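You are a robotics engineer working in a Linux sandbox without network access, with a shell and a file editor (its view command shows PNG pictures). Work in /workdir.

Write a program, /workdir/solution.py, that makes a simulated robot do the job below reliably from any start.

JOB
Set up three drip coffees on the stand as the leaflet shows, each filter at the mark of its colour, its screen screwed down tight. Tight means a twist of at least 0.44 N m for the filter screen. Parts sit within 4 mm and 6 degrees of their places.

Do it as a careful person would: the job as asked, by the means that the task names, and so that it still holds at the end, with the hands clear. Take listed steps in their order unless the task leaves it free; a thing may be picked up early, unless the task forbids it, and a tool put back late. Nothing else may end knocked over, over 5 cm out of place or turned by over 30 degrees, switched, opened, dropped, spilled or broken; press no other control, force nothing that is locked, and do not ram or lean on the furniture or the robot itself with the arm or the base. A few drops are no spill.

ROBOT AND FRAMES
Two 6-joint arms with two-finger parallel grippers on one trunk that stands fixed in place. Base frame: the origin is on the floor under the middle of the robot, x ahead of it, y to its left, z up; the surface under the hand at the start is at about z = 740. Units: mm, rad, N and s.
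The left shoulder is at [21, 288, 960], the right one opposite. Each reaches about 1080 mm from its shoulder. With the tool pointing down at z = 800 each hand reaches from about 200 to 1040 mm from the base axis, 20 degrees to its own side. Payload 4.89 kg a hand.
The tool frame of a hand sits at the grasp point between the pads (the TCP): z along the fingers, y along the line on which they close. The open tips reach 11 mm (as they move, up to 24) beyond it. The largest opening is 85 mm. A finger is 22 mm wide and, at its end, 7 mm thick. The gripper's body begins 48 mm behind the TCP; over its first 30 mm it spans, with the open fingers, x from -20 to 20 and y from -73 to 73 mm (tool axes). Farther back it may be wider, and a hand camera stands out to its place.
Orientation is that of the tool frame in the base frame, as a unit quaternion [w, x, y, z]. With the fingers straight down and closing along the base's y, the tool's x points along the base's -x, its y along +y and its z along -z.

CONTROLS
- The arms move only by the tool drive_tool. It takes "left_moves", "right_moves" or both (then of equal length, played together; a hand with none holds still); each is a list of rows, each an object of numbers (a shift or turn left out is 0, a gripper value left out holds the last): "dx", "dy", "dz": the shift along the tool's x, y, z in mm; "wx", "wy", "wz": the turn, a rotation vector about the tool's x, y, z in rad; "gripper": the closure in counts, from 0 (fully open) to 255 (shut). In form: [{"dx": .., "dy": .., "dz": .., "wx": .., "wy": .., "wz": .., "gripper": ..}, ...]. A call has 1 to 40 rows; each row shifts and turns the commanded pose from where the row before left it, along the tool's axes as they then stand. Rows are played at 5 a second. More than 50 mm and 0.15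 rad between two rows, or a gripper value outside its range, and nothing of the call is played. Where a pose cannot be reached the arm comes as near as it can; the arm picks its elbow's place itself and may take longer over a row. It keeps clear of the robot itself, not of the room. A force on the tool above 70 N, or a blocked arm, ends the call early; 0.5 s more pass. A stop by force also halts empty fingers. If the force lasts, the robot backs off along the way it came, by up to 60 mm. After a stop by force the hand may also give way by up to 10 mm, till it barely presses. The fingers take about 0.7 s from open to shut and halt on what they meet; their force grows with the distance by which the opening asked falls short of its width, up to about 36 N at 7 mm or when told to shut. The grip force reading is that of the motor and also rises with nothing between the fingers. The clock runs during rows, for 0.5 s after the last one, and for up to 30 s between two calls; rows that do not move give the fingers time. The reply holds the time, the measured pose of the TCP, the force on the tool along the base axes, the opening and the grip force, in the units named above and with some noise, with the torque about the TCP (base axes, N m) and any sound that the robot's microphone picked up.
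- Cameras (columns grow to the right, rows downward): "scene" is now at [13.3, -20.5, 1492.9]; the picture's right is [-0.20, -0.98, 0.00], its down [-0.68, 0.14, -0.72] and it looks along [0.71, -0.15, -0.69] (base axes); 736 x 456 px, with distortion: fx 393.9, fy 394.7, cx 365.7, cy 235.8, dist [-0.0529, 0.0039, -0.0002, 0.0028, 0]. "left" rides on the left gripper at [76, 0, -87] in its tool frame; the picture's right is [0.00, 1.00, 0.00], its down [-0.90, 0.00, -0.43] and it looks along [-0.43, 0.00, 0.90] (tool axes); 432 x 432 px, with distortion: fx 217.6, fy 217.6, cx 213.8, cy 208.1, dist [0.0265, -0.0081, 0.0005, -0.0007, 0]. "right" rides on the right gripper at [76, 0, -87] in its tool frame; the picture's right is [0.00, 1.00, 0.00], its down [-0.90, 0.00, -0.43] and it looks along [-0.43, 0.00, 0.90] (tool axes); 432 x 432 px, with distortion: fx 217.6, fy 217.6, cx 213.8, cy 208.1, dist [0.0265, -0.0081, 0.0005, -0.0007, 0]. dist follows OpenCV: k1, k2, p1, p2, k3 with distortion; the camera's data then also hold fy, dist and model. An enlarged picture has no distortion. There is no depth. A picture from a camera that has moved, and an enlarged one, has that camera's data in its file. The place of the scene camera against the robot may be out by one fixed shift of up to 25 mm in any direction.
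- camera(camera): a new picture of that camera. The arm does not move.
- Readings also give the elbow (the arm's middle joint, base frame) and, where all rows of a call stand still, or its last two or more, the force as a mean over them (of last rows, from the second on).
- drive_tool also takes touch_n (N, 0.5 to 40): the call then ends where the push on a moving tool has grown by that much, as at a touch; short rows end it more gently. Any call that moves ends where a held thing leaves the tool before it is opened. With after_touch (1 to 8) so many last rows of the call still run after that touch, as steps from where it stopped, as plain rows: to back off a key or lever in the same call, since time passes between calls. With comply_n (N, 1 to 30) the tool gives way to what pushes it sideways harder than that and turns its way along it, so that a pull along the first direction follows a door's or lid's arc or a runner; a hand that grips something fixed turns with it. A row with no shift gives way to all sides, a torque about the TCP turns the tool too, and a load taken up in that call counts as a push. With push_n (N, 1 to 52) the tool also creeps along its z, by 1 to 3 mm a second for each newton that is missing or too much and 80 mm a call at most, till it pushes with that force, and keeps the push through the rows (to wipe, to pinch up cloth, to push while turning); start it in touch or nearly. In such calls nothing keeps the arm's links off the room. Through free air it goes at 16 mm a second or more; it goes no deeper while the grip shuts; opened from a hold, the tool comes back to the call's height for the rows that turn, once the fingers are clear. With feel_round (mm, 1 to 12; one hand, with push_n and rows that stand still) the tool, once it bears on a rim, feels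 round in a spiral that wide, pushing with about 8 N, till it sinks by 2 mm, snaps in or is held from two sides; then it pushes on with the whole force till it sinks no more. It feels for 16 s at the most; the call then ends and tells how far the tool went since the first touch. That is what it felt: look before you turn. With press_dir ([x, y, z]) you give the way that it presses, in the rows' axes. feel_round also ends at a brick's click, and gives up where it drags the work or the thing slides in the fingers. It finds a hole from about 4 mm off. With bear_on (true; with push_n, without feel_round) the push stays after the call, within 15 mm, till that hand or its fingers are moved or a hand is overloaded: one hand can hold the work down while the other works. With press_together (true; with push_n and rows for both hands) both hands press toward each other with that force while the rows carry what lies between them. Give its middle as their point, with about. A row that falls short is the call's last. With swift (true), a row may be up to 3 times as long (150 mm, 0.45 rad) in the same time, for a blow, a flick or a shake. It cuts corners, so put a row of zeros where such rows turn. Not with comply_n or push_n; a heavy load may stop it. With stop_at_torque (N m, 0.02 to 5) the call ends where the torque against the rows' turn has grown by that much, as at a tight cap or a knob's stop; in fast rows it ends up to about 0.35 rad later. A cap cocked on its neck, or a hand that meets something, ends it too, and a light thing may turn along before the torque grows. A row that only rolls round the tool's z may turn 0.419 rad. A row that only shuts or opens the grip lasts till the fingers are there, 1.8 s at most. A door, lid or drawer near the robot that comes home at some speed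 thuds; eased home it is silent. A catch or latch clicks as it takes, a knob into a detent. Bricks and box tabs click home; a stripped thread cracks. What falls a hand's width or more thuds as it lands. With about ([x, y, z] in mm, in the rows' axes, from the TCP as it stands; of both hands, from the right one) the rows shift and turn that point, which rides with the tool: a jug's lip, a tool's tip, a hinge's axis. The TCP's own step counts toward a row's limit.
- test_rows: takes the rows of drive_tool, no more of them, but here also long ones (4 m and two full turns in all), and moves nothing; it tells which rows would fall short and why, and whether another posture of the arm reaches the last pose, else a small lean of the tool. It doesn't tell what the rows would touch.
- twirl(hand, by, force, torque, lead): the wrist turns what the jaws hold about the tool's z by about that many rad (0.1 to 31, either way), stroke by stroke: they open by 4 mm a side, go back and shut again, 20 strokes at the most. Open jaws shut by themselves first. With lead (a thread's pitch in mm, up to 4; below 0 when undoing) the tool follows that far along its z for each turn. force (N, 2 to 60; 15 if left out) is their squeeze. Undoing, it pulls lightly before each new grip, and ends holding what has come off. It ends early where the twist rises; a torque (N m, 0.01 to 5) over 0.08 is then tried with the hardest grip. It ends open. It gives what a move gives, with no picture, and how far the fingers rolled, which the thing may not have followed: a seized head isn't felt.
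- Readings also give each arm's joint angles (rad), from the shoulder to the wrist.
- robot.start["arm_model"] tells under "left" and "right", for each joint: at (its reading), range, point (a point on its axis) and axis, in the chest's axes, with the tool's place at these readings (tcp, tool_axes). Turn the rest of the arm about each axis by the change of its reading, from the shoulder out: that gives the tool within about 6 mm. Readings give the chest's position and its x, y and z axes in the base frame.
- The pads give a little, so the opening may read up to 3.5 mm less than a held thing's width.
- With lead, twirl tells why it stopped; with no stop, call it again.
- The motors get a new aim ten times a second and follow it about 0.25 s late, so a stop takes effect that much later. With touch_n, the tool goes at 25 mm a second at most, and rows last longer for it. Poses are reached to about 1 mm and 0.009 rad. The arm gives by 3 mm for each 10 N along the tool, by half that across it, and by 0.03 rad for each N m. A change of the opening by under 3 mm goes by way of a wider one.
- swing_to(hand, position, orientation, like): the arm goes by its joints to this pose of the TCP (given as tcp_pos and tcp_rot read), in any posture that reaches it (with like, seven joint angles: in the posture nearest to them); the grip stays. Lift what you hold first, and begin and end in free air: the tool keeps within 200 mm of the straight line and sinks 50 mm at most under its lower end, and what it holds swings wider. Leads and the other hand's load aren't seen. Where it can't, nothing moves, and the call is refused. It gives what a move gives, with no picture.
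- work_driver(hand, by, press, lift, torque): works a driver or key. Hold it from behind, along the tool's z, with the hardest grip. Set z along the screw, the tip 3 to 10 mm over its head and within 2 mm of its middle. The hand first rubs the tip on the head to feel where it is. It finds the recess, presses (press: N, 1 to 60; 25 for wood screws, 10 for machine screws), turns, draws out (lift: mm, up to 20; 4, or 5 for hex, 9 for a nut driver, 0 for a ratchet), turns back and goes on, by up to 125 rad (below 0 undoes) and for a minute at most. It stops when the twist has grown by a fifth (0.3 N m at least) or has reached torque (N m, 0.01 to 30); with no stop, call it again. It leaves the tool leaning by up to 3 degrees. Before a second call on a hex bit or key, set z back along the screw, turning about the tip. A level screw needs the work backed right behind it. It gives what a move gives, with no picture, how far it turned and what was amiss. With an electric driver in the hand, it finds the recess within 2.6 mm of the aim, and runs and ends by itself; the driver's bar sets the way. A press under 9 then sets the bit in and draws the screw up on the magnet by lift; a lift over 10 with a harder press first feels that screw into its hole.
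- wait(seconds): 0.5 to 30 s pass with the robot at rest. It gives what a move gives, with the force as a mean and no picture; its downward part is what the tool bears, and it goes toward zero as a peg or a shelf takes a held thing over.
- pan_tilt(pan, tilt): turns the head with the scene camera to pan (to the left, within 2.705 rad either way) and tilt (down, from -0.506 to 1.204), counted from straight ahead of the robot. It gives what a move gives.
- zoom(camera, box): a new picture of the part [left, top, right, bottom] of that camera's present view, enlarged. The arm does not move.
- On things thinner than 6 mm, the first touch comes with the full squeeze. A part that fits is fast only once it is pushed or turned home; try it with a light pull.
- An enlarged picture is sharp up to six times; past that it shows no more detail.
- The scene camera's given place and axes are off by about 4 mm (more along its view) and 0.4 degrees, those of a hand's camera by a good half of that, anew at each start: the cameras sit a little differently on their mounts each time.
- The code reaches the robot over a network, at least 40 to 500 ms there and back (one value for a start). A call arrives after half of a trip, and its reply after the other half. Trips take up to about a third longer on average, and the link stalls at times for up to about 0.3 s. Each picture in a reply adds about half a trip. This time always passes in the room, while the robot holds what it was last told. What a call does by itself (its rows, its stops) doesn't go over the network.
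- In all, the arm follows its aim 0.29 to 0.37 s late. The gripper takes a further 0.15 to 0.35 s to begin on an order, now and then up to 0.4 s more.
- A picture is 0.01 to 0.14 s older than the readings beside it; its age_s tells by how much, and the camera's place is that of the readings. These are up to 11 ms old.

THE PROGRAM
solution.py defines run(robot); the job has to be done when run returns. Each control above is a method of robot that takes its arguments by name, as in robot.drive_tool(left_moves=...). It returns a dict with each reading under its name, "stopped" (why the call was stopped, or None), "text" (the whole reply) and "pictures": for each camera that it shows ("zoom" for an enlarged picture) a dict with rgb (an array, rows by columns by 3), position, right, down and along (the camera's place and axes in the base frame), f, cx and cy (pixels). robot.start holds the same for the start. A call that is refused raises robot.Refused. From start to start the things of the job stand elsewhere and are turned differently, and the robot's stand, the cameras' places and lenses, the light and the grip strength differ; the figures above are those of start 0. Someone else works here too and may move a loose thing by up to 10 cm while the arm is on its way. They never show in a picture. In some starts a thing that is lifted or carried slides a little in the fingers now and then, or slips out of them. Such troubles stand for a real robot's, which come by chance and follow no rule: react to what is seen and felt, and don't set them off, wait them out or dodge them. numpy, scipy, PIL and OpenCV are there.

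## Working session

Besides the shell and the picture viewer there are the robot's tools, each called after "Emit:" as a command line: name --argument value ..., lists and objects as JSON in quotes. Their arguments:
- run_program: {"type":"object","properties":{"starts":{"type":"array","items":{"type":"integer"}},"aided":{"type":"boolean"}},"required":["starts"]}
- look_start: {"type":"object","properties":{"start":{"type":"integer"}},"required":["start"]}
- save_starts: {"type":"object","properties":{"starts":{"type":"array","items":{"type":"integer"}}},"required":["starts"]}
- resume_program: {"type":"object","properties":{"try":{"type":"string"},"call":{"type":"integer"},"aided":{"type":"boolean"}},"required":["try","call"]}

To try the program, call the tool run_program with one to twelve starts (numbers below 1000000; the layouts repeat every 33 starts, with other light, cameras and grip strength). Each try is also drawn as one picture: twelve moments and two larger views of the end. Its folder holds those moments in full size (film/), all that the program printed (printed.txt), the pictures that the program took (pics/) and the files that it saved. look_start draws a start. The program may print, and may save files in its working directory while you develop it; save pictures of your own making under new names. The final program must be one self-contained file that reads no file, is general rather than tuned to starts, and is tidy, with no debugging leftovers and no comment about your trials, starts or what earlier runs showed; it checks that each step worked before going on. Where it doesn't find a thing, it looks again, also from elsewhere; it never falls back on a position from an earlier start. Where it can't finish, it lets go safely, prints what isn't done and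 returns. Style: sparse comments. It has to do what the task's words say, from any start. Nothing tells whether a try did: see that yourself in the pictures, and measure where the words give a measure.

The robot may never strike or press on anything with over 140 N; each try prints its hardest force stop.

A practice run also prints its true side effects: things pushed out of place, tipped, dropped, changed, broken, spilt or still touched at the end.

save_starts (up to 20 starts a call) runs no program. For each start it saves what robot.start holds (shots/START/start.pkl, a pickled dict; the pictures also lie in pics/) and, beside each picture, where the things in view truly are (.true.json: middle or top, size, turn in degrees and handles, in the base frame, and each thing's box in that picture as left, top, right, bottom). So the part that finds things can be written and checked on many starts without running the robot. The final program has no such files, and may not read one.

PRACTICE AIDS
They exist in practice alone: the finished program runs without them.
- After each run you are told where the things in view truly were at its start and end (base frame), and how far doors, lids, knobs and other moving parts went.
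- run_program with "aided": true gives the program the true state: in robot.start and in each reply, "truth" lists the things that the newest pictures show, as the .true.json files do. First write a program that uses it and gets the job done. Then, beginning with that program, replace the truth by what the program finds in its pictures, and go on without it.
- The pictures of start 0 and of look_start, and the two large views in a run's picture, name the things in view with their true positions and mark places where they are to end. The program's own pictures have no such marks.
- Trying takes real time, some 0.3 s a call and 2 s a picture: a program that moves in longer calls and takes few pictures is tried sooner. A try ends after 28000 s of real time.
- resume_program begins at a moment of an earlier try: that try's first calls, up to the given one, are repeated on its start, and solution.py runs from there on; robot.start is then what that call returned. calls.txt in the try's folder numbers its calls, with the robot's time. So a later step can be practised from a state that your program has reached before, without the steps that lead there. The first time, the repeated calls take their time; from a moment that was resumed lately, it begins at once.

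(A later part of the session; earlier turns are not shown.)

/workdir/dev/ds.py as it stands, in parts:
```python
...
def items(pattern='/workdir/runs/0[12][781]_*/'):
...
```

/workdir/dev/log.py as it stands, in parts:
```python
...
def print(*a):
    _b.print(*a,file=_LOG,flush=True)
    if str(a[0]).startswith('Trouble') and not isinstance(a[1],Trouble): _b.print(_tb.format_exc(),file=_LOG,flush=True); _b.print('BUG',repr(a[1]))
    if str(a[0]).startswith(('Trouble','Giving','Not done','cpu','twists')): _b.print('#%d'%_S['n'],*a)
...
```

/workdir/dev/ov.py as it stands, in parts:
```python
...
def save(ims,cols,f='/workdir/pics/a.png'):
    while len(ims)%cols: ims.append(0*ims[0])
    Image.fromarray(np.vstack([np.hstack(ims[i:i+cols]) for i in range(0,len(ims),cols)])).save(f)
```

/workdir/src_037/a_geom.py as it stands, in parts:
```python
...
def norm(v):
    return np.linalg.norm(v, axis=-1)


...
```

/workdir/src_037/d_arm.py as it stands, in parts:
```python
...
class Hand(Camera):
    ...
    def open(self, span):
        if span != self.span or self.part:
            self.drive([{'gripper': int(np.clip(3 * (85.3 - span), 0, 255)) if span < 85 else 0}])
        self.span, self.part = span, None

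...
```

Emit:
run_program --starts '[100,101,102,103,104,105,106,107,108,109,110,111]'

```text
start 100: the program ran to its end; ended at 1238 s after 858 calls; force stops 0; side effects: none; picture: runs/037_start100/film.png
truly, at the start (base frame, mm): coffee stand middle [827.0, -68.0, 752.0], turned 39.0 degrees; milk glass middle [962.0, 333.0, 784.0], turned -32.0 degrees; red drip saucer middle [815.0, 245.0, 757.0], turned -90.0 degrees; red filter cup middle [1003.0, -500.0, 770.0], turned 86.0 degrees; red filter lid middle [741.0, -440.0, 766.0], turned 33.0 degrees; milk glass middle [1032.0, 455.0, 776.0], turned -135.0 degrees; gold drip saucer middle [899.0, 135.0, 757.0], turned 129.0 degrees; gold filter cup middle [1074.0, -370.0, 765.0], turned -112.0 degrees; gold filter lid middle [829.0, -595.0, 758.0], turned -24.0 degrees; milk glass middle [693.0, 183.0, 776.0], turned 102.0 degrees; blue drip saucer middle [756.0, 433.0, 752.0], turned -90.0 degrees; blue filter cup middle [961.0, -344.0, 773.0], turned -94.0 degrees; blue filter lid middle [718.0, -300.0, 763.0], turned 0.0 degrees; filter screen middle [832.0, -321.0, 769.0], turned -174.0 degrees; filter screen middle [858.0, -383.0, 769.0], turned -89.0 degrees; filter screen middle [846.0, -444.0, 769.0], turned 95.0 degrees
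truly, at the end (base frame, mm): coffee stand middle [788.0, -73.0, 752.0], turned 49.0 degrees; milk glass middle [782.0, -67.0, 788.0], turned -65.0 degrees; red drip saucer middle [722.0, -138.0, 827.0], turned -75.0 degrees; red filter cup middle [723.0, -139.0, 852.0], turned 114.0 degrees; red filter lid middle [723.0, -139.0, 889.0], turned 63.0 degrees; milk glass middle [721.0, -138.0, 788.0], turned -166.0 degrees; gold drip saucer middle [782.0, -67.0, 827.0], turned 111.0 degrees; gold filter cup middle [781.0, -68.0, 852.0], turned -87.0 degrees; gold filter lid middle [781.0, -68.0, 889.0], turned 20.0 degrees; milk glass middle [845.0, 4.0, 788.0], turned 88.0 degrees; blue drip saucer middle [844.0, 4.0, 827.0], turned -122.0 degrees; blue filter cup middle [843.0, 4.0, 852.0], turned -79.0 degrees; blue filter lid middle [843.0, 3.0, 889.0], turned -105.0 degrees; filter screen middle [781.0, -68.0, 866.0], turned -164.0 degrees; filter screen middle [723.0, -139.0, 866.0], turned -66.0 degrees; filter screen middle [843.0, 4.0, 866.0], turned 134.0 degrees
Trouble: the stand is not where it was
Trouble: stopped in row 11 (right hand): the held thing left the tool; the commanded pose is now the measured one
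Trouble: the blue lid is not where it was
Well 1 is set up, its screen tightened with 0.58 N m.
Well 2 is set up, its screen tightened with 0.60 N m.
Well 3 is set up, its screen tightened with 0.60 N m.

start 101: the program ran to its end; ended at 1411 s after 835 calls; force stops 0; side effects: none; picture: runs/037_start101/film.png
truly, at the start (base frame, mm): coffee stand middle [825.0, -170.0, 752.0], turned -90.0 degrees; milk glass middle [896.0, 45.0, 784.0], turned 120.0 degrees; red drip saucer middle [654.0, 115.0, 750.0], turned -101.0 degrees; red filter cup middle [1054.0, -660.0, 765.0], turned -1.0 degrees; red filter lid middle [637.0, -512.0, 758.0], turned 38.0 degrees; milk glass middle [1052.0, 185.0, 776.0], turned -151.0 degrees; gold drip saucer middle [793.0, 139.0, 757.0], turned -71.0 degrees; gold filter cup middle [693.0, -95.0, 765.0], turned -103.0 degrees; gold filter lid middle [1014.0, -451.0, 758.0], turned -21.0 degrees; milk glass middle [671.0, 255.0, 780.0], turned 163.0 degrees; blue drip saucer middle [915.0, 333.0, 752.0], turned 12.0 degrees; blue filter cup middle [665.0, -628.0, 769.0], turned -135.0 degrees; blue filter lid middle [693.0, -357.0, 766.0], turned -77.0 degrees; filter screen middle [889.0, -350.0, 769.0], turned 154.0 degrees; filter screen middle [799.0, -521.0, 769.0], turned -170.0 degrees; filter screen middle [791.0, -596.0, 769.0], turned -85.0 degrees
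truly, at the end (base frame, mm): coffee stand middle [815.0, -176.0, 752.0], turned -91.0 degrees; milk glass middle [825.0, -81.0, 788.0], turned 120.0 degrees; red drip saucer middle [824.0, -81.0, 827.0], turned -130.0 degrees; red filter cup middle [823.0, -82.0, 852.0], turned 46.0 degrees; red filter lid middle [823.0, -83.0, 889.0], turned 69.0 degrees; milk glass middle [823.0, -269.0, 788.0], turned 175.0 degrees; gold drip saucer middle [821.0, -176.0, 827.0], turned -86.0 degrees; gold filter cup middle [821.0, -177.0, 852.0], turned -113.0 degrees; gold filter lid middle [821.0, -176.0, 889.0], turned -6.0 degrees; milk glass middle [823.0, -175.0, 788.0], turned 125.0 degrees; blue drip saucer middle [822.0, -269.0, 827.0], turned -53.0 degrees; blue filter cup middle [822.0, -270.0, 852.0], turned -112.0 degrees; blue filter lid middle [822.0, -271.0, 889.0], turned -76.0 degrees; filter screen middle [822.0, -270.0, 866.0], turned 150.0 degrees
Trouble: the stand is not where it was
Well 1 is set up, its screen tightened with 0.63 N m.
Well 2 is set up, its screen tightened with 0.56 N m.
Well 3 is set up, its screen tightened with 0.58 N m.

start 102: the program ran to its end; ended at 1218 s after 755 calls; force stops 0; side effects: none; picture: runs/037_start102/film.png
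truly, at the start (base frame, mm): coffee stand middle [825.0, -70.0, 752.0], turned -90.0 degrees; milk glass middle [1020.0, 222.0, 776.0], turned 105.0 degrees; red drip saucer middle [739.0, 136.0, 757.0], turned -174.0 degrees; red filter cup middle [650.0, -318.0, 765.0], turned -58.0 degrees; red filter lid middle [707.0, -411.0, 766.0], turned 76.0 degrees; milk glass middle [858.0, 272.0, 784.0], turned -179.0 degrees; gold drip saucer middle [727.0, 353.0, 757.0], turned 59.0 degrees; gold filter cup middle [692.0, -116.0, 765.0], turned 0.0 degrees; gold filter lid middle [689.0, -592.0, 758.0], turned 6.0 degrees; milk glass middle [940.0, -12.0, 776.0], turned 172.0 degrees; blue drip saucer middle [940.0, 436.0, 752.0], turned -91.0 degrees; blue filter cup middle [970.0, -380.0, 765.0], turned 14.0 degrees; blue filter lid middle [687.0, 18.0, 758.0], turned -160.0 degrees; filter screen middle [809.0, -264.0, 769.0], turned -78.0 degrees; filter screen middle [892.0, -442.0, 769.0], turned -50.0 degrees; filter screen middle [741.0, -493.0, 769.0], turned -37.0 degrees
truly, at the end (base frame, mm): coffee stand middle [825.0, -70.0, 752.0], turned -90.0 degrees; milk glass middle [834.0, -70.0, 788.0], turned 89.0 degrees; red drip saucer middle [833.0, 24.0, 827.0], turned -175.0 degrees; red filter cup middle [832.0, 24.0, 852.0], turned -29.0 degrees; red filter lid middle [834.0, 25.0, 889.0], turned 109.0 degrees; milk glass middle [834.0, -164.0, 788.0], turned 165.0 degrees; gold drip saucer middle [833.0, -70.0, 827.0], turned 60.0 degrees; gold filter cup middle [833.0, -70.0, 852.0], turned 0.0 degrees; gold filter lid middle [832.0, -70.0, 889.0], turned 50.0 degrees; milk glass middle [833.0, 25.0, 788.0], turned 172.0 degrees; blue drip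 saucer middle [833.0, -163.0, 827.0], turned -122.0 degrees; blue filter cup middle [832.0, -164.0, 852.0], turned 28.0 degrees; blue filter lid middle [833.0, -163.0, 889.0], turned -177.0 degrees; filter screen middle [833.0, -70.0, 866.0], turned -61.0 degrees
Trouble: the fingers missed the red lid
Well 1 is set up, its screen tightened with 0.57 N m.
Well 2 is set up, its screen tightened with 0.62 N m.
Well 3 is set up, its screen tightened with 0.60 N m.

start 103: the program ran to its end; ended at 1199 s after 819 calls; force stops 0; side effects: none; picture: runs/037_start103/film.png
truly, at the start (base frame, mm): coffee stand middle [825.0, -120.0, 752.0], turned -90.0 degrees; milk glass middle [985.0, 355.0, 776.0], turned -68.0 degrees; red drip saucer middle [994.0, 231.0, 749.0], turned -112.0 degrees; red filter cup middle [936.0, -419.0, 773.0], turned 89.0 degrees; red filter lid middle [1043.0, -547.0, 758.0], turned -103.0 degrees; milk glass middle [942.0, -60.0, 776.0], turned -74.0 degrees; gold drip saucer middle [873.0, 183.0, 757.0], turned -90.0 degrees; gold filter cup middle [930.0, -212.0, 765.0], turned -105.0 degrees; gold filter lid middle [667.0, -430.0, 759.0], turned -129.0 degrees; milk glass middle [680.0, -164.0, 776.0], turned 149.0 degrees; blue drip saucer middle [738.0, 209.0, 757.0], turned -37.0 degrees; blue filter cup middle [647.0, -557.0, 765.0], turned 23.0 degrees; blue filter lid middle [675.0, -330.0, 763.0], turned -111.0 degrees; filter screen middle [815.0, -330.0, 769.0], turned -90.0 degrees; filter screen middle [827.0, -436.0, 769.0], turned -111.0 degrees; filter screen middle [902.0, -636.0, 761.0], turned -142.0 degrees
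truly, at the end (base frame, mm): coffee stand middle [825.0, -120.0, 752.0], turned -90.0 degrees; milk glass middle [834.0, -213.0, 788.0], turned -119.0 degrees; red drip saucer middle [833.0, -25.0, 827.0], turned -150.0 degrees; red filter cup middle [833.0, -26.0, 852.0], turned 111.0 degrees; red filter lid middle [833.0, -26.0, 889.0], turned -74.0 degrees; milk glass middle [833.0, -119.0, 788.0], turned -75.0 degrees; gold drip saucer middle [832.0, -119.0, 827.0], turned -106.0 degrees; gold filter cup middle [832.0, -120.0, 852.0], turned -136.0 degrees; gold filter lid middle [832.0, -120.0, 889.0], turned -103.0 degrees; milk glass middle [834.0, -25.0, 788.0], turned 142.0 degrees; blue drip saucer middle [833.0, -213.0, 827.0], turned -60.0 degrees; blue filter cup middle [832.0, -214.0, 852.0], turned 45.0 degrees; blue filter lid middle [832.0, -214.0, 889.0], turned -98.0 degrees; filter screen middle [832.0, -120.0, 866.0], turned -76.0 degrees; filter screen middle [833.0, -26.0, 866.0], turned -80.0 degrees
Well 1 is set up, its screen tightened with 0.58 N m.
Well 2 is set up, its screen tightened with 0.61 N m.
Well 3 is set up, its screen tightened with 0.57 N m.

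start 104: the program ran to its end; ended at 1248 s after 714 calls; force stops 0; side effects: none; picture: runs/037_start104/film.png
truly, at the start (base frame, mm): coffee stand middle [796.0, -75.0, 752.0], turned 137.0 degrees; milk glass middle [757.0, 456.0, 776.0], turned -117.0 degrees; red drip saucer middle [815.0, 245.0, 757.0], turned -90.0 degrees; red filter cup middle [908.0, -489.0, 773.0], turned -96.0 degrees; red filter lid middle [815.0, -456.0, 766.0], turned -7.0 degrees; milk glass middle [899.0, 458.0, 776.0], turned -57.0 degrees; gold drip saucer middle [952.0, 274.0, 757.0], turned -120.0 degrees; gold filter cup middle [940.0, -297.0, 773.0], turned 102.0 degrees; gold filter lid middle [697.0, -331.0, 758.0], turned 68.0 degrees; milk glass middle [917.0, 162.0, 784.0], turned 125.0 degrees; blue drip saucer middle [704.0, 279.0, 750.0], turned -51.0 degrees; blue filter cup middle [707.0, -536.0, 765.0], turned 130.0 degrees; blue filter lid middle [1047.0, -377.0, 758.0], turned 7.0 degrees; filter screen middle [837.0, -314.0, 769.0], turned 162.0 degrees; filter screen middle [904.0, -397.0, 769.0], turned 141.0 degrees; filter screen middle [897.0, -573.0, 761.0], turned 109.0 degrees
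truly, at the end (base frame, mm): coffee stand middle [796.0, -125.0, 752.0], turned -179.0 degrees; milk glass middle [890.0, -130.0, 788.0], turned -144.0 degrees; red drip saucer middle [890.0, -131.0, 827.0], turned -107.0 degrees; red filter cup middle [889.0, -131.0, 852.0], turned -71.0 degrees; red filter lid middle [889.0, -131.0, 889.0], turned 22.0 degrees; milk glass middle [702.0, -135.0, 788.0], turned -91.0 degrees; gold drip saucer middle [797.0, -133.0, 827.0], turned -153.0 degrees; gold filter cup middle [797.0, -133.0, 852.0], turned 109.0 degrees; gold filter lid middle [796.0, -133.0, 889.0], turned 88.0 degrees; milk glass middle [796.0, -132.0, 788.0], turned 109.0 degrees; blue drip saucer middle [703.0, -134.0, 827.0], turned -52.0 degrees; blue filter cup middle [702.0, -135.0, 852.0], turned 159.0 degrees; blue filter lid middle [702.0, -135.0, 889.0], turned 22.0 degrees; filter screen middle [889.0, -131.0, 866.0], turned 175.0 degrees; filter screen middle [797.0, -133.0, 866.0], turned 161.0 degrees
Well 1 is set up, its screen tightened with 0.56 N m.
Well 2 is set up, its screen tightened with 0.62 N m.
Well 3 is set up, its screen tightened with 0.60 N m.

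start 105: the program ran to its end; ended at 1210 s after 775 calls; force stops 0; side effects: none; picture: runs/037_start105/film.png
truly, at the start (base frame, mm): coffee stand middle [825.0, -70.0, 752.0], turned -90.0 degrees; milk glass middle [736.0, 340.0, 784.0], turned 147.0 degrees; red drip saucer middle [775.0, 147.0, 757.0], turned 32.0 degrees; red filter cup middle [869.0, -607.0, 765.0], turned 32.0 degrees; red filter lid middle [719.0, -80.0, 758.0], turned -105.0 degrees; milk glass middle [654.0, 210.0, 776.0], turned -44.0 degrees; gold drip saucer middle [1009.0, 242.0, 749.0], turned -105.0 degrees; gold filter cup middle [906.0, -254.0, 773.0], turned 169.0 degrees; gold filter lid middle [687.0, -610.0, 758.0], turned -51.0 degrees; milk glass middle [713.0, 9.0, 776.0], turned 170.0 degrees; blue drip saucer middle [944.0, 433.0, 752.0], turned -171.0 degrees; blue filter cup middle [937.0, -420.0, 773.0], turned -68.0 degrees; blue filter lid middle [679.0, -325.0, 764.0], turned -28.0 degrees; filter screen middle [762.0, -285.0, 769.0], turned -2.0 degrees; filter screen middle [801.0, -424.0, 769.0], turned 114.0 degrees; filter screen middle [815.0, -490.0, 769.0], turned -90.0 degrees
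truly, at the end (base frame, mm): coffee stand middle [825.0, -70.0, 752.0], turned -90.0 degrees; milk glass middle [834.0, -163.0, 788.0], turned 117.0 degrees; red drip saucer middle [833.0, 23.0, 827.0], turned 75.0 degrees; red filter cup middle [833.0, 24.0, 852.0], turned 76.0 degrees; red filter lid middle [833.0, 23.0, 889.0], turned -89.0 degrees; milk glass middle [834.0, 24.0, 788.0], turned -60.0 degrees; gold drip saucer middle [834.0, -70.0, 827.0], turned -119.0 degrees; gold filter cup middle [833.0, -70.0, 852.0], turned -176.0 degrees; gold filter lid middle [833.0, -70.0, 889.0], turned -8.0 degrees; milk glass middle [834.0, -69.0, 788.0], turned 155.0 degrees; blue drip saucer middle [834.0, -163.0, 827.0], turned 144.0 degrees; blue filter cup middle [833.0, -164.0, 852.0], turned -54.0 degrees; blue filter lid middle [832.0, -163.0, 889.0], turned -11.0 degrees; filter screen middle [833.0, -70.0, 866.0], turned 15.0 degrees; filter screen middle [833.0, 24.0, 866.0], turned 150.0 degrees
Well 1 is set up, its screen tightened with 0.62 N m.
Well 2 is set up, its screen tightened with 0.61 N m.
Well 3 is set up, its screen tightened with 0.65 N m.

start 106: the program ran to its end; ended at 1264 s after 707 calls; force stops 0; side effects: none; picture: runs/037_start106/film.png
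truly, at the start (base frame, mm): coffee stand middle [875.0, -70.0, 752.0], turned -90.0 degrees; milk glass middle [853.0, 136.0, 784.0], turned -115.0 degrees; red drip saucer middle [957.0, 164.0, 757.0], turned -109.0 degrees; red filter cup middle [1055.0, -509.0, 765.0], turned 136.0 degrees; red filter lid middle [960.0, -461.0, 766.0], turned -81.0 degrees; milk glass middle [969.0, 448.0, 776.0], turned 175.0 degrees; gold drip saucer middle [712.0, 135.0, 750.0], turned -10.0 degrees; gold filter cup middle [894.0, -349.0, 773.0], turned -176.0 degrees; gold filter lid middle [728.0, -289.0, 763.0], turned 179.0 degrees; milk glass middle [748.0, -103.0, 776.0], turned -62.0 degrees; blue drip saucer middle [715.0, 357.0, 750.0], turned -10.0 degrees; blue filter cup middle [1055.0, -391.0, 765.0], turned 95.0 degrees; blue filter lid middle [745.0, -370.0, 766.0], turned -80.0 degrees; filter screen middle [856.0, -253.0, 769.0], turned 73.0 degrees; filter screen middle [873.0, -426.0, 769.0], turned 78.0 degrees; filter screen middle [695.0, -464.0, 761.0], turned 54.0 degrees
truly, at the end (base frame, mm): coffee stand middle [845.0, -70.0, 752.0], turned -90.0 degrees; milk glass middle [854.0, -70.0, 788.0], turned -135.0 degrees; red drip saucer middle [854.0, 25.0, 827.0], turned -124.0 degrees; red filter cup middle [853.0, 25.0, 852.0], turned -178.0 degrees; red filter lid middle [852.0, 24.0, 889.0], turned -49.0 degrees; milk glass middle [853.0, -163.0, 788.0], turned 127.0 degrees; gold drip saucer middle [852.0, -69.0, 827.0], turned -61.0 degrees; gold filter cup middle [852.0, -69.0, 852.0], turned -166.0 degrees; gold filter lid middle [852.0, -69.0, 889.0], turned -167.0 degrees; milk glass middle [854.0, 24.0, 788.0], turned -47.0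 degrees; blue drip saucer middle [852.0, -162.0, 827.0], turned -59.0 degrees; blue filter cup middle [851.0, -163.0, 852.0], turned 106.0 degrees; blue filter lid middle [851.0, -163.0, 889.0], turned -66.0 degrees; filter screen middle [851.0, -163.0, 866.0], turned 70.0 degrees; filter screen middle [852.0, -69.0, 866.0], turned 110.0 degrees
Well 1 is set up, its screen tightened with 0.64 N m.
Well 2 is set up, its screen tightened with 0.64 N m.
Well 3 is set up, its screen tightened with 0.60 N m.

start 107: the program ran to its end; ended at 1239 s after 786 calls; force stops 0; side effects: none; picture: runs/037_start107/film.png
truly, at the start (base frame, mm): coffee stand middle [825.0, -120.0, 752.0], turned -90.0 degrees; milk glass middle [780.0, 319.0, 784.0], turned -174.0 degrees; red drip saucer middle [741.0, 230.0, 757.0], turned -114.0 degrees; red filter cup middle [632.0, -571.0, 765.0], turned 150.0 degrees; red filter lid middle [823.0, -579.0, 766.0], turned 103.0 degrees; milk glass middle [953.0, 268.0, 782.0], turned -39.0 degrees; gold drip saucer middle [672.0, -186.0, 749.0], turned -63.0 degrees; gold filter cup middle [930.0, -359.0, 773.0], turned -171.0 degrees; gold filter lid middle [743.0, -547.0, 766.0], turned -92.0 degrees; milk glass middle [799.0, 104.0, 784.0], turned -153.0 degrees; blue drip saucer middle [670.0, 83.0, 753.0], turned 83.0 degrees; blue filter cup middle [974.0, -459.0, 770.0], turned 128.0 degrees; blue filter lid middle [736.0, -424.0, 766.0], turned -146.0 degrees; filter screen middle [849.0, -317.0, 769.0], turned 13.0 degrees; filter screen middle [846.0, -414.0, 769.0], turned -178.0 degrees; filter screen middle [897.0, -552.0, 769.0], turned -76.0 degrees
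truly, at the end (base frame, mm): coffee stand middle [825.0, -119.0, 752.0], turned -90.0 degrees; milk glass middle [833.0, -213.0, 788.0], turned 154.0 degrees; red drip saucer middle [833.0, -24.0, 827.0], turned -129.0 degrees; red filter cup middle [833.0, -25.0, 852.0], turned -165.0 degrees; red filter lid middle [832.0, -25.0, 889.0], turned 147.0 degrees; milk glass middle [833.0, -118.0, 788.0], turned -69.0 degrees; gold drip saucer middle [833.0, -119.0, 827.0], turned -65.0 degrees; gold filter cup middle [833.0, -120.0, 852.0], turned -159.0 degrees; gold filter lid middle [833.0, -120.0, 889.0], turned -62.0 degrees; milk glass middle [833.0, -24.0, 788.0], turned -168.0 degrees; blue drip saucer middle [833.0, -212.0, 827.0], turned 36.0 degrees; blue filter cup middle [833.0, -213.0, 852.0], turned 146.0 degrees; blue filter lid middle [833.0, -213.0, 889.0], turned -135.0 degrees; filter screen middle [833.0, -120.0, 866.0], turned 25.0 degrees; filter screen middle [833.0, -25.0, 866.0], turned -143.0 degrees
Well 1 is set up, its screen tightened with 0.60 N m.
Well 2 is set up, its screen tightened with 0.59 N m.
Well 3 is set up, its screen tightened with 0.57 N m.

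start 108: the program ran to its end; ended at 1355 s after 799 calls; force stops 0; side effects: none; picture: runs/037_start108/film.png
truly, at the start (base frame, mm): coffee stand middle [875.0, -70.0, 752.0], turned -90.0 degrees; milk glass middle [967.0, 367.0, 784.0], turned 121.0 degrees; red drip saucer middle [815.0, 245.0, 757.0], turned -90.0 degrees; red filter cup middle [692.0, -319.0, 765.0], turned -86.0 degrees; red filter lid middle [740.0, -164.0, 758.0], turned 12.0 degrees; milk glass middle [935.0, 127.0, 784.0], turned 167.0 degrees; gold drip saucer middle [699.0, 148.0, 749.0], turned -67.0 degrees; gold filter cup middle [682.0, -477.0, 765.0], turned 163.0 degrees; gold filter lid middle [790.0, -418.0, 766.0], turned -20.0 degrees; milk glass middle [1015.0, 273.0, 776.0], turned -68.0 degrees; blue drip saucer middle [815.0, 350.0, 757.0], turned -90.0 degrees; blue filter cup middle [951.0, -385.0, 773.0], turned -90.0 degrees; blue filter lid middle [736.0, 12.0, 758.0], turned 122.0 degrees; filter screen middle [865.0, -280.0, 769.0], turned -90.0 degrees; filter screen middle [774.0, -339.0, 769.0], turned -79.0 degrees; filter screen middle [915.0, -478.0, 769.0], turned 119.0 degrees
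truly, at the end (base frame, mm): coffee stand middle [845.0, -70.0, 752.0], turned -90.0 degrees; milk glass middle [853.0, 24.0, 788.0], turned 119.0 degrees; red drip saucer middle [853.0, 24.0, 827.0], turned -107.0 degrees; red filter cup middle [852.0, 24.0, 852.0], turned -73.0 degrees; red filter lid middle [852.0, 24.0, 889.0], turned 12.0 degrees; milk glass middle [854.0, -163.0, 788.0], turned 151.0 degrees; gold drip saucer middle [852.0, -69.0, 827.0], turned -97.0 degrees; gold filter cup middle [853.0, -70.0, 852.0], turned -166.0 degrees; gold filter lid middle [853.0, -69.0, 889.0], turned 11.0 degrees; milk glass middle [853.0, -69.0, 788.0], turned -83.0 degrees; blue drip saucer middle [854.0, -163.0, 827.0], turned -121.0 degrees; blue filter cup middle [853.0, -164.0, 852.0], turned -75.0 degrees; blue filter lid middle [854.0, -163.0, 889.0], turned 107.0 degrees; filter screen middle [853.0, -70.0, 866.0], turned -75.0 degrees
Well 1 is set up, its screen tightened with 0.58 N m.
Well 2 is set up, its screen tightened with 0.59 N m.
Well 3 is set up, its screen tightened with 0.63 N m.

start 109: the program ran to its end; ended at 1352 s after 743 calls; force stops 0; side effects: none; picture: runs/037_start109/film.png
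truly, at the start (base frame, mm): coffee stand middle [860.0, -46.0, 752.0], turned -165.0 degrees; milk glass middle [939.0, 331.0, 784.0], turned -90.0 degrees; red drip saucer middle [820.0, 225.0, 757.0], turned -90.0 degrees; red filter cup middle [1008.0, -513.0, 770.0], turned 79.0 degrees; red filter lid middle [699.0, -327.0, 758.0], turned 87.0 degrees; milk glass middle [993.0, 253.0, 784.0], turned 18.0 degrees; gold drip saucer middle [722.0, 327.0, 750.0], turned -172.0 degrees; gold filter cup middle [855.0, -287.0, 773.0], turned 10.0 degrees; gold filter lid middle [725.0, -502.0, 763.0], turned 88.0 degrees; milk glass middle [819.0, 104.0, 784.0], turned -86.0 degrees; blue drip saucer middle [957.0, 451.0, 749.0], turned 13.0 degrees; blue filter cup middle [1004.0, -370.0, 770.0], turned 156.0 degrees; blue filter lid middle [719.0, -205.0, 761.0], turned 37.0 degrees; filter screen middle [874.0, -178.0, 761.0], turned -169.0 degrees; filter screen middle [865.0, -385.0, 769.0], turned -90.0 degrees; filter screen middle [879.0, -514.0, 769.0], turned -96.0 degrees
truly, at the end (base frame, mm): coffee stand middle [781.0, -85.0, 752.0], turned -174.0 degrees; milk glass middle [689.0, -104.0, 788.0], turned -121.0 degrees; red drip saucer middle [875.0, -82.0, 827.0], turned -75.0 degrees; red filter cup middle [875.0, -83.0, 852.0], turned 110.0 degrees; red filter lid middle [875.0, -82.0, 889.0], turned 103.0 degrees; milk glass middle [876.0, -81.0, 788.0], turned 2.0 degrees; gold drip saucer middle [782.0, -93.0, 827.0], turned 30.0 degrees; gold filter cup middle [781.0, -93.0, 852.0], turned 26.0 degrees; gold filter lid middle [782.0, -93.0, 889.0], turned 118.0 degrees; milk glass middle [783.0, -92.0, 788.0], turned -106.0 degrees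; blue drip saucer middle [688.0, -103.0, 827.0], turned -32.0 degrees; blue filter cup middle [688.0, -103.0, 852.0], turned -174.0 degrees; blue filter lid middle [689.0, -103.0, 889.0], turned 50.0 degrees; filter screen middle [688.0, -103.0, 866.0], turned -154.0 degrees
Well 1 is set up, its screen tightened with 0.62 N m.
Well 2 is set up, its screen tightened with 0.59 N m.
Well 3 is set up, its screen tightened with 0.59 N m.

start 110: the program ran to its end; ended at 1567 s after 877 calls; force stops 0; side effects: none; picture: runs/037_start110/film.png
truly, at the start (base frame, mm): coffee stand middle [825.0, -120.0, 752.0], turned -90.0 degrees; milk glass middle [968.0, 198.0, 780.0], turned 115.0 degrees; red drip saucer middle [813.0, 185.0, 757.0], turned 86.0 degrees; red filter cup middle [1011.0, -435.0, 765.0], turned 167.0 degrees; red filter lid middle [666.0, -109.0, 758.0], turned 100.0 degrees; milk glass middle [786.0, 404.0, 776.0], turned 147.0 degrees; gold drip saucer middle [936.0, 319.0, 757.0], turned 128.0 degrees; gold filter cup middle [925.0, -350.0, 773.0], turned -3.0 degrees; gold filter lid middle [910.0, -445.0, 766.0], turned 97.0 degrees; milk glass middle [742.0, 64.0, 784.0], turned -100.0 degrees; blue drip saucer middle [685.0, 314.0, 756.0], turned 92.0 degrees; blue filter cup middle [675.0, -411.0, 770.0], turned -45.0 degrees; blue filter lid middle [650.0, -511.0, 758.0], turned 69.0 degrees; filter screen middle [808.0, -353.0, 769.0], turned 24.0 degrees; filter screen middle [793.0, -448.0, 769.0], turned -47.0 degrees; filter screen middle [763.0, -529.0, 769.0], turned 71.0 degrees
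truly, at the end (base frame, mm): coffee stand middle [825.0, -119.0, 752.0], turned -90.0 degrees; milk glass middle [833.0, -118.0, 788.0], turned 96.0 degrees; red drip saucer middle [833.0, -26.0, 827.0], turned 85.0 degrees; red filter cup middle [833.0, -27.0, 852.0], turned -166.0 degrees; red filter lid middle [833.0, -28.0, 889.0], turned 114.0 degrees; milk glass middle [833.0, -212.0, 788.0], turned 100.0 degrees; gold drip saucer middle [834.0, -119.0, 827.0], turned 79.0 degrees; gold filter cup middle [833.0, -119.0, 852.0], turned 9.0 degrees; gold filter lid middle [834.0, -118.0, 889.0], turned 129.0 degrees; milk glass middle [833.0, -24.0, 788.0], turned -98.0 degrees; blue drip saucer middle [833.0, -213.0, 827.0], turned 45.0 degrees; blue filter cup middle [833.0, -214.0, 852.0], turned -32.0 degrees; blue filter lid middle [833.0, -215.0, 889.0], turned 98.0 degrees; filter screen middle [833.0, -214.0, 866.0], turned 37.0 degrees
Well 1 is set up, its screen tightened with 0.56 N m.
Well 2 is set up, its screen tightened with 0.60 N m.
Well 3 is set up, its screen tightened with 0.58 N m.

start 111: the program ran to its end; ended at 1437 s after 740 calls; force stops 0; side effects: none; picture: runs/037_start111/film.png
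truly, at the start (base frame, mm): coffee stand middle [875.0, -70.0, 752.0], turned -90.0 degrees; milk glass middle [1049.0, 350.0, 776.0], turned 42.0 degrees; red drip saucer middle [691.0, 199.0, 749.0], turned 151.0 degrees; red filter cup middle [1031.0, -489.0, 769.0], turned 106.0 degrees; red filter lid middle [747.0, -427.0, 764.0], turned 94.0 degrees; milk glass middle [916.0, 377.0, 784.0], turned -85.0 degrees; gold drip saucer middle [718.0, -6.0, 749.0], turned -66.0 degrees; gold filter cup middle [700.0, -220.0, 765.0], turned -179.0 degrees; gold filter lid middle [736.0, -314.0, 763.0], turned -147.0 degrees; milk glass middle [822.0, 137.0, 784.0], turned -156.0 degrees; blue drip saucer middle [835.0, 266.0, 757.0], turned -34.0 degrees; blue filter cup middle [977.0, -285.0, 773.0], turned 63.0 degrees; blue filter lid middle [866.0, -290.0, 766.0], turned -140.0 degrees; filter screen middle [776.0, -188.0, 761.0], turned 20.0 degrees; filter screen middle [879.0, -395.0, 769.0], turned -87.0 degrees; filter screen middle [884.0, -499.0, 769.0], turned -87.0 degrees
truly, at the end (base frame, mm): coffee stand middle [856.0, -68.0, 752.0], turned -81.0 degrees; milk glass middle [850.0, 26.0, 788.0], turned 24.0 degrees; red drip saucer middle [849.0, 27.0, 827.0], turned 133.0 degrees; red filter cup middle [849.0, 26.0, 852.0], turned 149.0 degrees; red filter lid middle [848.0, 25.0, 889.0], turned 124.0 degrees; milk glass middle [879.0, -159.0, 788.0], turned -115.0 degrees; gold drip saucer middle [864.0, -67.0, 827.0], turned -66.0 degrees; gold filter cup middle [864.0, -67.0, 852.0], turned -164.0 degrees; gold filter lid middle [864.0, -67.0, 889.0], turned -133.0 degrees; milk glass middle [864.0, -66.0, 788.0], turned -172.0 degrees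; blue drip saucer middle [878.0, -160.0, 827.0], turned -51.0 degrees; blue filter cup middle [878.0, -161.0, 852.0], turned 60.0 degrees; blue filter lid middle [878.0, -160.0, 889.0], turned -126.0 degrees; filter screen middle [849.0, 26.0, 866.0], turned 34.0 degrees; filter screen middle [878.0, -161.0, 866.0], turned -64.0 degrees
Well 1 is set up, its screen tightened with 0.60 N m.
Well 2 is set up, its screen tightened with 0.56 N m.
Well 3 is set up, its screen tightened with 0.56 N m.
```

```bash
cd /workdir && ls runs/037_start100 runs/037_start100/film; cat > /tmp/chk.py <<'E'
import numpy as np
D={100:((788,-73,49),[(782,-67),(722,-138),(723,-139),(723,-139),(721,-138),(782,-67),(781,-68),(781,-68),(845,4),(844,4),(843,4),(843,3)]),
101:((815,-176,-91),[(825,-81),(824,-81),(823,-82),(823,-83),(823,-269),(821,-176),(821,-177),(821,-176),(823,-175),(822,-269),(822,-270),(822,-271)]),
102:((825,-70,-90),[(834,-70),(833,24),(832,24),(834,25),(834,-164),(833,-70),(833,-70),(832,-70),(833,25),(833,-163),(832,-164),(833,-163)]),
103:((825,-120,-90),[(834,-213),(833,-25),(833,-26),(833,-26),(833,-119),(832,-119),(832,-120),(832,-120),(834,-25),(833,-213),(832,-214),(832,-214)]),
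104:((796,-125,-179),[(890,-130),(890,-131),(889,-131),(889,-131),(702,-135),(797,-133),(797,-133),(796,-133),(796,-132),(703,-134),(702,-135),(702,-135)]),
105:((825,-70,-90),[(834,-163),(833,23),(833,24),(833,23),(834,24),(834,-70),(833,-70),(833,-70),(834,-69),(834,-163),(833,-164),(832,-163)]),
106:((845,-70,-90),[(854,-70),(854,25),(853,25),(852,24),(853,-163),(852,-69),(852,-69),(852,-69),(854,24),(852,-162),(851,-163),(851,-163)]),
107:((825,-119,-90),[(833,-213),(833,-24),(833,-25),(832,-25),(833,-118),(833,-119),(833,-120),(833,-120),(833,-24),(833,-212),(833,-213),(833,-213)]),
108:((845,-70,-90),[(853,24),(853,24),(852,24),(852,24),(854,-163),(852,-69),(853,-70),(853,-69),(853,-69),(854,-163),(853,-164),(854,-163)]),
109:((781,-85,-174),[(689,-104),(875,-82),(875,-83),(875,-82),(876,-81),(782,-93),(781,-93),(782,-93),(783,-92),(688,-103),(688,-103),(689,-103)]),
110:((825,-119,-90),[(833,-118),(833,-26),(833,-27),(833,-28),(833,-212),(834,-119),(833,-119),(834,-118),(833,-24),(833,-213),(833,-214),(833,-215)]),
111:((856,-68,-81),[(850,26),(849,27),(849,26),(848,25),(879,-159),(864,-67),(864,-67),(864,-67),(864,-66),(878,-160),(878,-161),(878,-160)])}
for k,((x,y,a),P) in D.items():
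    a=np.radians(a);R=np.array([[np.cos(a),-np.sin(a)],[np.sin(a),np.cos(a)]])
    W=np.array([[-94,8],[0,8],[94,8]])@R.T+(x,y)
    d=np.linalg.norm(np.array(P)[:,None]-W,axis=2)
    print(k,'max off %.1f'%d.min(1).max(),'red/gold/blue wells',d.argmin(1)[[2,6,10]])
E
python /tmp/chk.py; grep -n "def stand_move" -B22 -A32 src/e_plan.py; grep -n -i "thud\|left the tool" runs/037_start*/calls.txt | cut -c1-260
```

```text
runs/037_start100:
calls.txt
film
film.png
pics
printed.txt
solution.py

runs/037_start100/film:
00_0s.png
01_47s.png
02_92s.png
03_152s.png
04_215s.png
05_296s.png
06_412s.png
07_568s.png
08_738s.png
09_910s.png
10_1066s.png
11_1238s.png
100 max off 2.7 red/gold/blue wells [0 1 2]
101 max off 2.2 red/gold/blue wells [0 1 2]
102 max off 1.4 red/gold/blue wells [0 1 2]
103 max off 1.4 red/gold/blue wells [0 1 2]
104 max off 1.4 red/gold/blue wells [0 1 2]
105 max off 1.4 red/gold/blue wells [0 1 2]
106 max off 2.2 red/gold/blue wells [0 1 2]
107 max off 1.0 red/gold/blue wells [0 1 2]
108 max off 1.4 red/gold/blue wells [0 1 2]
109 max off 2.2 red/gold/blue wells [0 1 2]
110 max off 3.0 red/gold/blue wells [0 1 2]
111 max off 1.6 red/gold/blue wells [0 1 2]
156-        for i in np.argsort(costs)[:min(8, np.sum(costs < NEVER))]:
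157-            with room.minding(arm_balls(holder, stops[0, i], rotations[i], hand_balls(56))):
158-                spare, _, gap = room.judge(turner, places, np.array([tool(headings)] * 3), hand_balls(20), skip)
159-            first, last = longest_run((spare.min(0) > 0) & (gap[1:].min(0) > 8))
160-            deep_gap, k = max(((min(gap[0, k:k + 9].min(), 15), k) for k in range(first, last - 8)), default=(0, 0))
161-            if deep_gap > 2:
162-                cost = costs[i] + 40 / (deep_gap + 1) + 60 / (reach + 2) + 40 / (last - first)
163-                plans.append((cost, turner, holder, (stops[0, i], rotations[i]), headings[[first, last - 1]],
164-                              headings[k]))
165-    return min(plans, key=lambda plan: plan[0], default=None)
166-
167-
168-def workable(room, stand, limit):
169-    """Whether, with the stand at this pose, there will be room and reach to screw down all three screens."""
170-    built = copy(room)
171-    built.stand = stand
172-    built.parts = [Part(shape, 'tint', pose_of(np.r_[place[:2], SEATS[shape] + shape.height / 2]), well)
173-                   for well, place in enumerate(built.wells()) for shape in STEPS[:4]]
174-    plans = (screwing_plan(built, well) for well in np.argsort(-built.wells()[:, 0]))
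175-    return all(plan and plan[0] < limit for plan in plans)
176-
177-
178:def stand_move(room, limit, skip=()):
179-    """The nearest workable pose of the stand to which the way is free, or None."""
180-    moves = grid(np.arange(-140, 21, 10), np.arange(-100, 101, 10), [0], [0], [0], np.radians(np.arange(-63, 64, 9)))
181-    moves = moves[np.max([upright_reach(side, room.wells(room.stand + moves)) for side in SIDES], 0).min(-1) > 11]
182-    rim = np.concatenate([join(line_edges(rectangle(0, 0, 270, 110, z), 12))[0] for z in (-6, 12)])
183-
184-    def sides(stand):
185-        return place_balls(np.c_[rim, np.zeros(len(rim))], stand[..., :3], spin(stand[..., 5]))
186-
187-    size = np.c_[norm(moves[:, :2]) / 47, np.abs(moves[:, 5]) / 0.49]
188-    overhang = room.table[0] - sides(room.stand + moves)[..., 0].min(-1)
189-    order = np.argsort(norm(size) + (size.max(1) > 1) + np.maximum(overhang + 5, 0) / 12)
190-    least = min(8, room.clearance(sides(room.stand), skip, False) - 1)
191-    for move in moves[order[overhang[order] < 30]]:
192-        way = room.stand + np.outer((0.25, 0.5, 0.75, 1), move)
193-        if room.clearance(sides(way), skip, False).min() > least and workable(room, way[-1], limit):
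194-            return way[-1]
195-    return None
```

View /workdir/runs/037_start100/film.png

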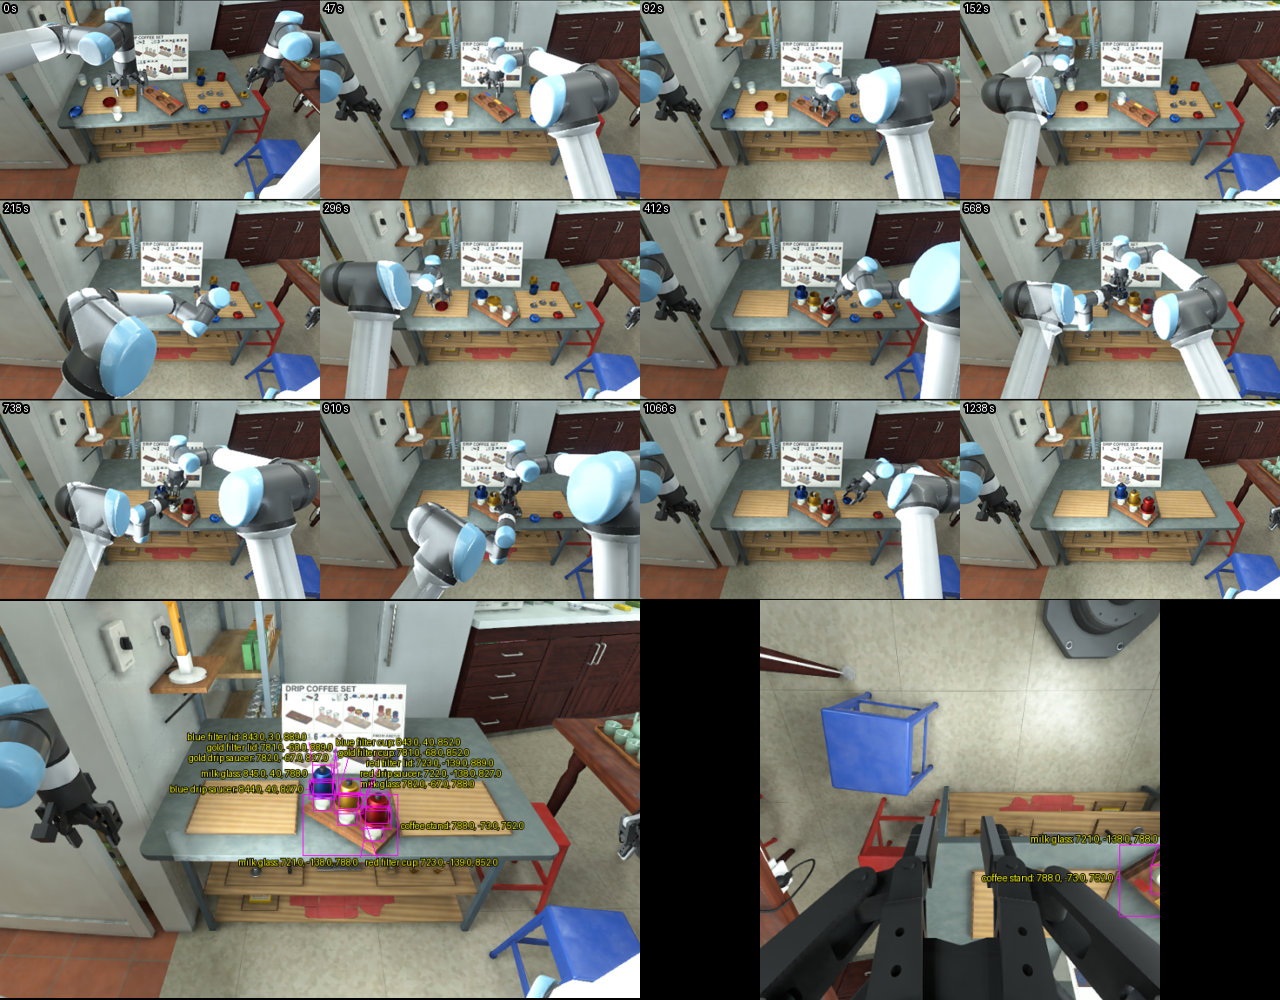

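View /workdir/runs/037_start104/film.png

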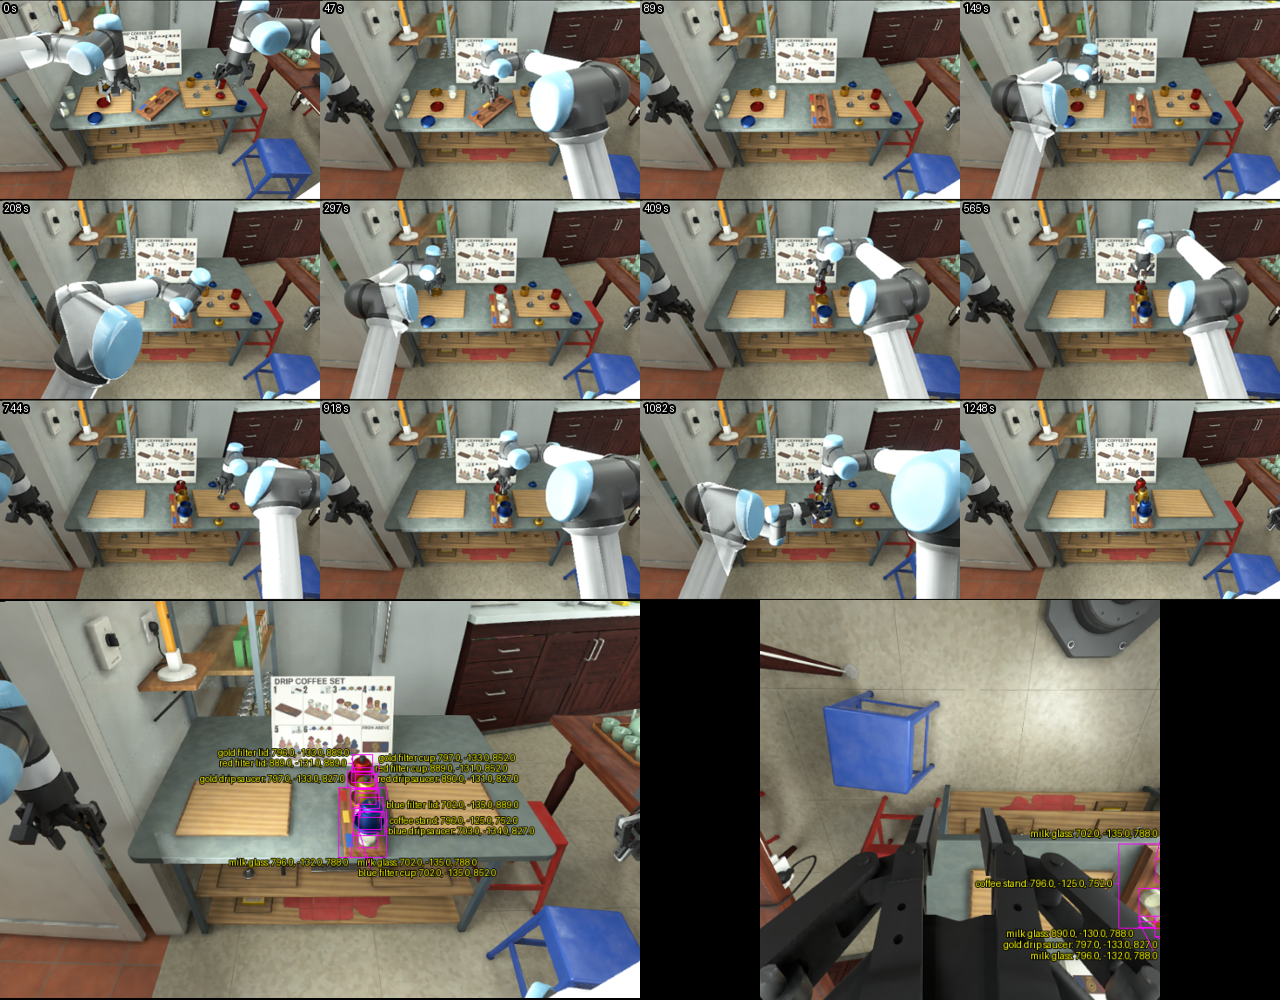

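```bash
cd /workdir && for s in 100 101 102; do echo == $s; head -3 runs/037_start$s/calls.txt | cut -c1-200; grep -n "pan_tilt" runs/037_start$s/calls.txt | cut -c1-60 | awk -F: '{printf "%s ", $1}'; echo; grep -i -v "drive_tool *$" runs/037_start$s/calls.txt | grep -i "stop" | cut -c1-170 | grep -v -i "touch\|torque" | head; ls runs/037_start$s/pics | wc -l; done; sed -n 28,80p runs/037_start101/calls.txt | cut -c1-130; ls runs/037_start101/pics | grep png | head -60 | tr '\n' ' '
```

```text
== 100
1 2.9 s drive_tool
2 4.7 s drive_tool
3 5.8 s pan_tilt
3 36 692 738 
306
== 101
1 3.2 s drive_tool
2 5.2 s drive_tool
3 6.6 s pan_tilt
3 36 
226
== 102
1 2.5 s drive_tool
2 4.9 s drive_tool
3 6.2 s pan_tilt
3 651 
224
28 72.3 s drive_tool
29 75.8 s drive_tool
30 76.0 s zoom
31 77.7 s drive_tool
32 79.3 s drive_tool
33 81.2 s drive_tool
34 81.4 s zoom
35 85.5 s drive_tool
36 86.7 s pan_tilt
37 87.0 s zoom
38 87.4 s zoom
39 87.9 s zoom
40 88.3 s zoom
41 97.5 s drive_tool
42 98.8 s drive_tool
43 99.0 s zoom
44 100.6 s drive_tool
45 102.5 s drive_tool
46 104.8 s drive_tool
47 106.1 s drive_tool
48 108.9 s drive_tool
49 110.6 s drive_tool
50 112.0 s drive_tool
51 113.9 s drive_tool
52 114.1 s zoom
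53 116.0 s drive_tool
54 119.8 s drive_tool
55 121.1 s drive_tool
56 127.6 s drive_tool
57 127.8 s zoom
58 128.5 s zoom
59 130.1 s drive_tool
60 133.9 s drive_tool
61 136.2 s drive_tool
62 137.9 s drive_tool
63 142.4 s drive_tool
64 142.6 s zoom
65 143.3 s zoom
66 145.8 s drive_tool
67 146.0 s zoom
68 147.8 s drive_tool
69 149.1 s drive_tool
70 150.3 s drive_tool
71 151.6 s drive_tool
72 152.9 s drive_tool
73 154.1 s drive_tool
74 155.4 s drive_tool
75 156.7 s drive_tool
76 158.1 s drive_tool
77 159.3 s drive_tool
78 162.0 s drive_tool
79 163.3 s drive_tool
80 164.5 s drive_tool
000_left.png 000_right.png 000_scene.png 005_zoom.png 006_zoom.png 007_zoom.png 008_zoom.png 012_zoom.png 016_zoom.png 019_zoom.png 023_zoom.png 027_zoom.png 030_zoom.png 032_zoom.png 035_zoom.png 039_zoom.png 044_zoom.png 048_zoom.png 049_zoom.png 050_zoom.png 051_zoom.png 055_zoom.png 066_zoom.png 073_zoom.png 074_zoom.png 081_zoom.png 082_zoom.png 085_zoom.png 106_zoom.png 112_zoom.png 113_zoom.png 120_zoom.png 121_zoom.png 123_zoom.png 139_zoom.png 145_zoom.png 146_zoom.png 153_zoom.png 154_zoom.png 156_zoom.png 171_zoom.png 176_zoom.png 177_zoom.png 189_zoom.png 190_zoom.png 192_zoom.png 214_zoom.png 218_zoom.png 219_zoom.png 231_zoom.png 232_zoom.png 234_zoom.png 256_zoom.png 258_zoom.png 259_zoom.png 271_zoom.png 272_zoom.png 275_zoom.png 284_zoom.png 287_zoom.png 
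```

```bash
cd /workdir && python - <<'E'
from PIL import Image, ImageDraw
import glob,os
rows=[]
W=Image.new('RGB',(6*300,4*300))
for r,s in enumerate((100,101)):
    f=sorted(glob.glob(f'runs/037_start{s}/pics/*_zoom.png'),key=lambda p:int(os.path.basename(p).split('_')[0]))
    sel=[2,4,5,7,8,10,11,12,13,15,17,18]
    for i,k in enumerate(sel):
        im=Image.open(f[k]).convert('RGB'); im.thumbnail((300,300)); ImageDraw.Draw(im).text((3,3),f'{s} {os.path.basename(f[k])}',fill=(255,255,0))
        W.paste(im,((i%6)*300,(2*r+i//6)*300))
W.save('/tmp/m.png')
E
sed -n 1,45p runs/037_start100/calls.txt | tr '\n' ';'
```

```text
1 2.9 s drive_tool;2 4.7 s drive_tool;3 5.8 s pan_tilt;4 5.8 s zoom;5 6.0 s zoom;6 6.2 s zoom;7 6.4 s zoom;8 15.3 s drive_tool;9 15.4 s zoom;10 17.9 s drive_tool;11 17.9 s zoom;12 19.2 s drive_tool;13 22.5 s drive_tool;14 22.5 s zoom;15 31.2 s drive_tool;16 34.3 s drive_tool;17 34.3 s zoom;18 39.0 s drive_tool;19 40.0 s drive_tool;20 43.8 s drive_tool;21 43.9 s zoom;22 46.8 s drive_tool;23 46.8 s zoom;24 50.0 s drive_tool;25 50.0 s zoom;26 57.3 s drive_tool;27 57.4 s zoom;28 59.6 s drive_tool;29 61.0 s drive_tool;30 61.1 s zoom;31 62.6 s drive_tool;32 64.0 s drive_tool;33 65.7 s drive_tool;34 65.7 s zoom;35 70.1 s drive_tool;36 71.1 s pan_tilt;37 71.2 s zoom;38 71.3 s zoom;39 71.5 s zoom;40 71.7 s zoom;41 80.1 s drive_tool;42 80.2 s zoom;43 81.7 s drive_tool;44 83.3 s drive_tool;45 85.4 s drive_tool;
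```

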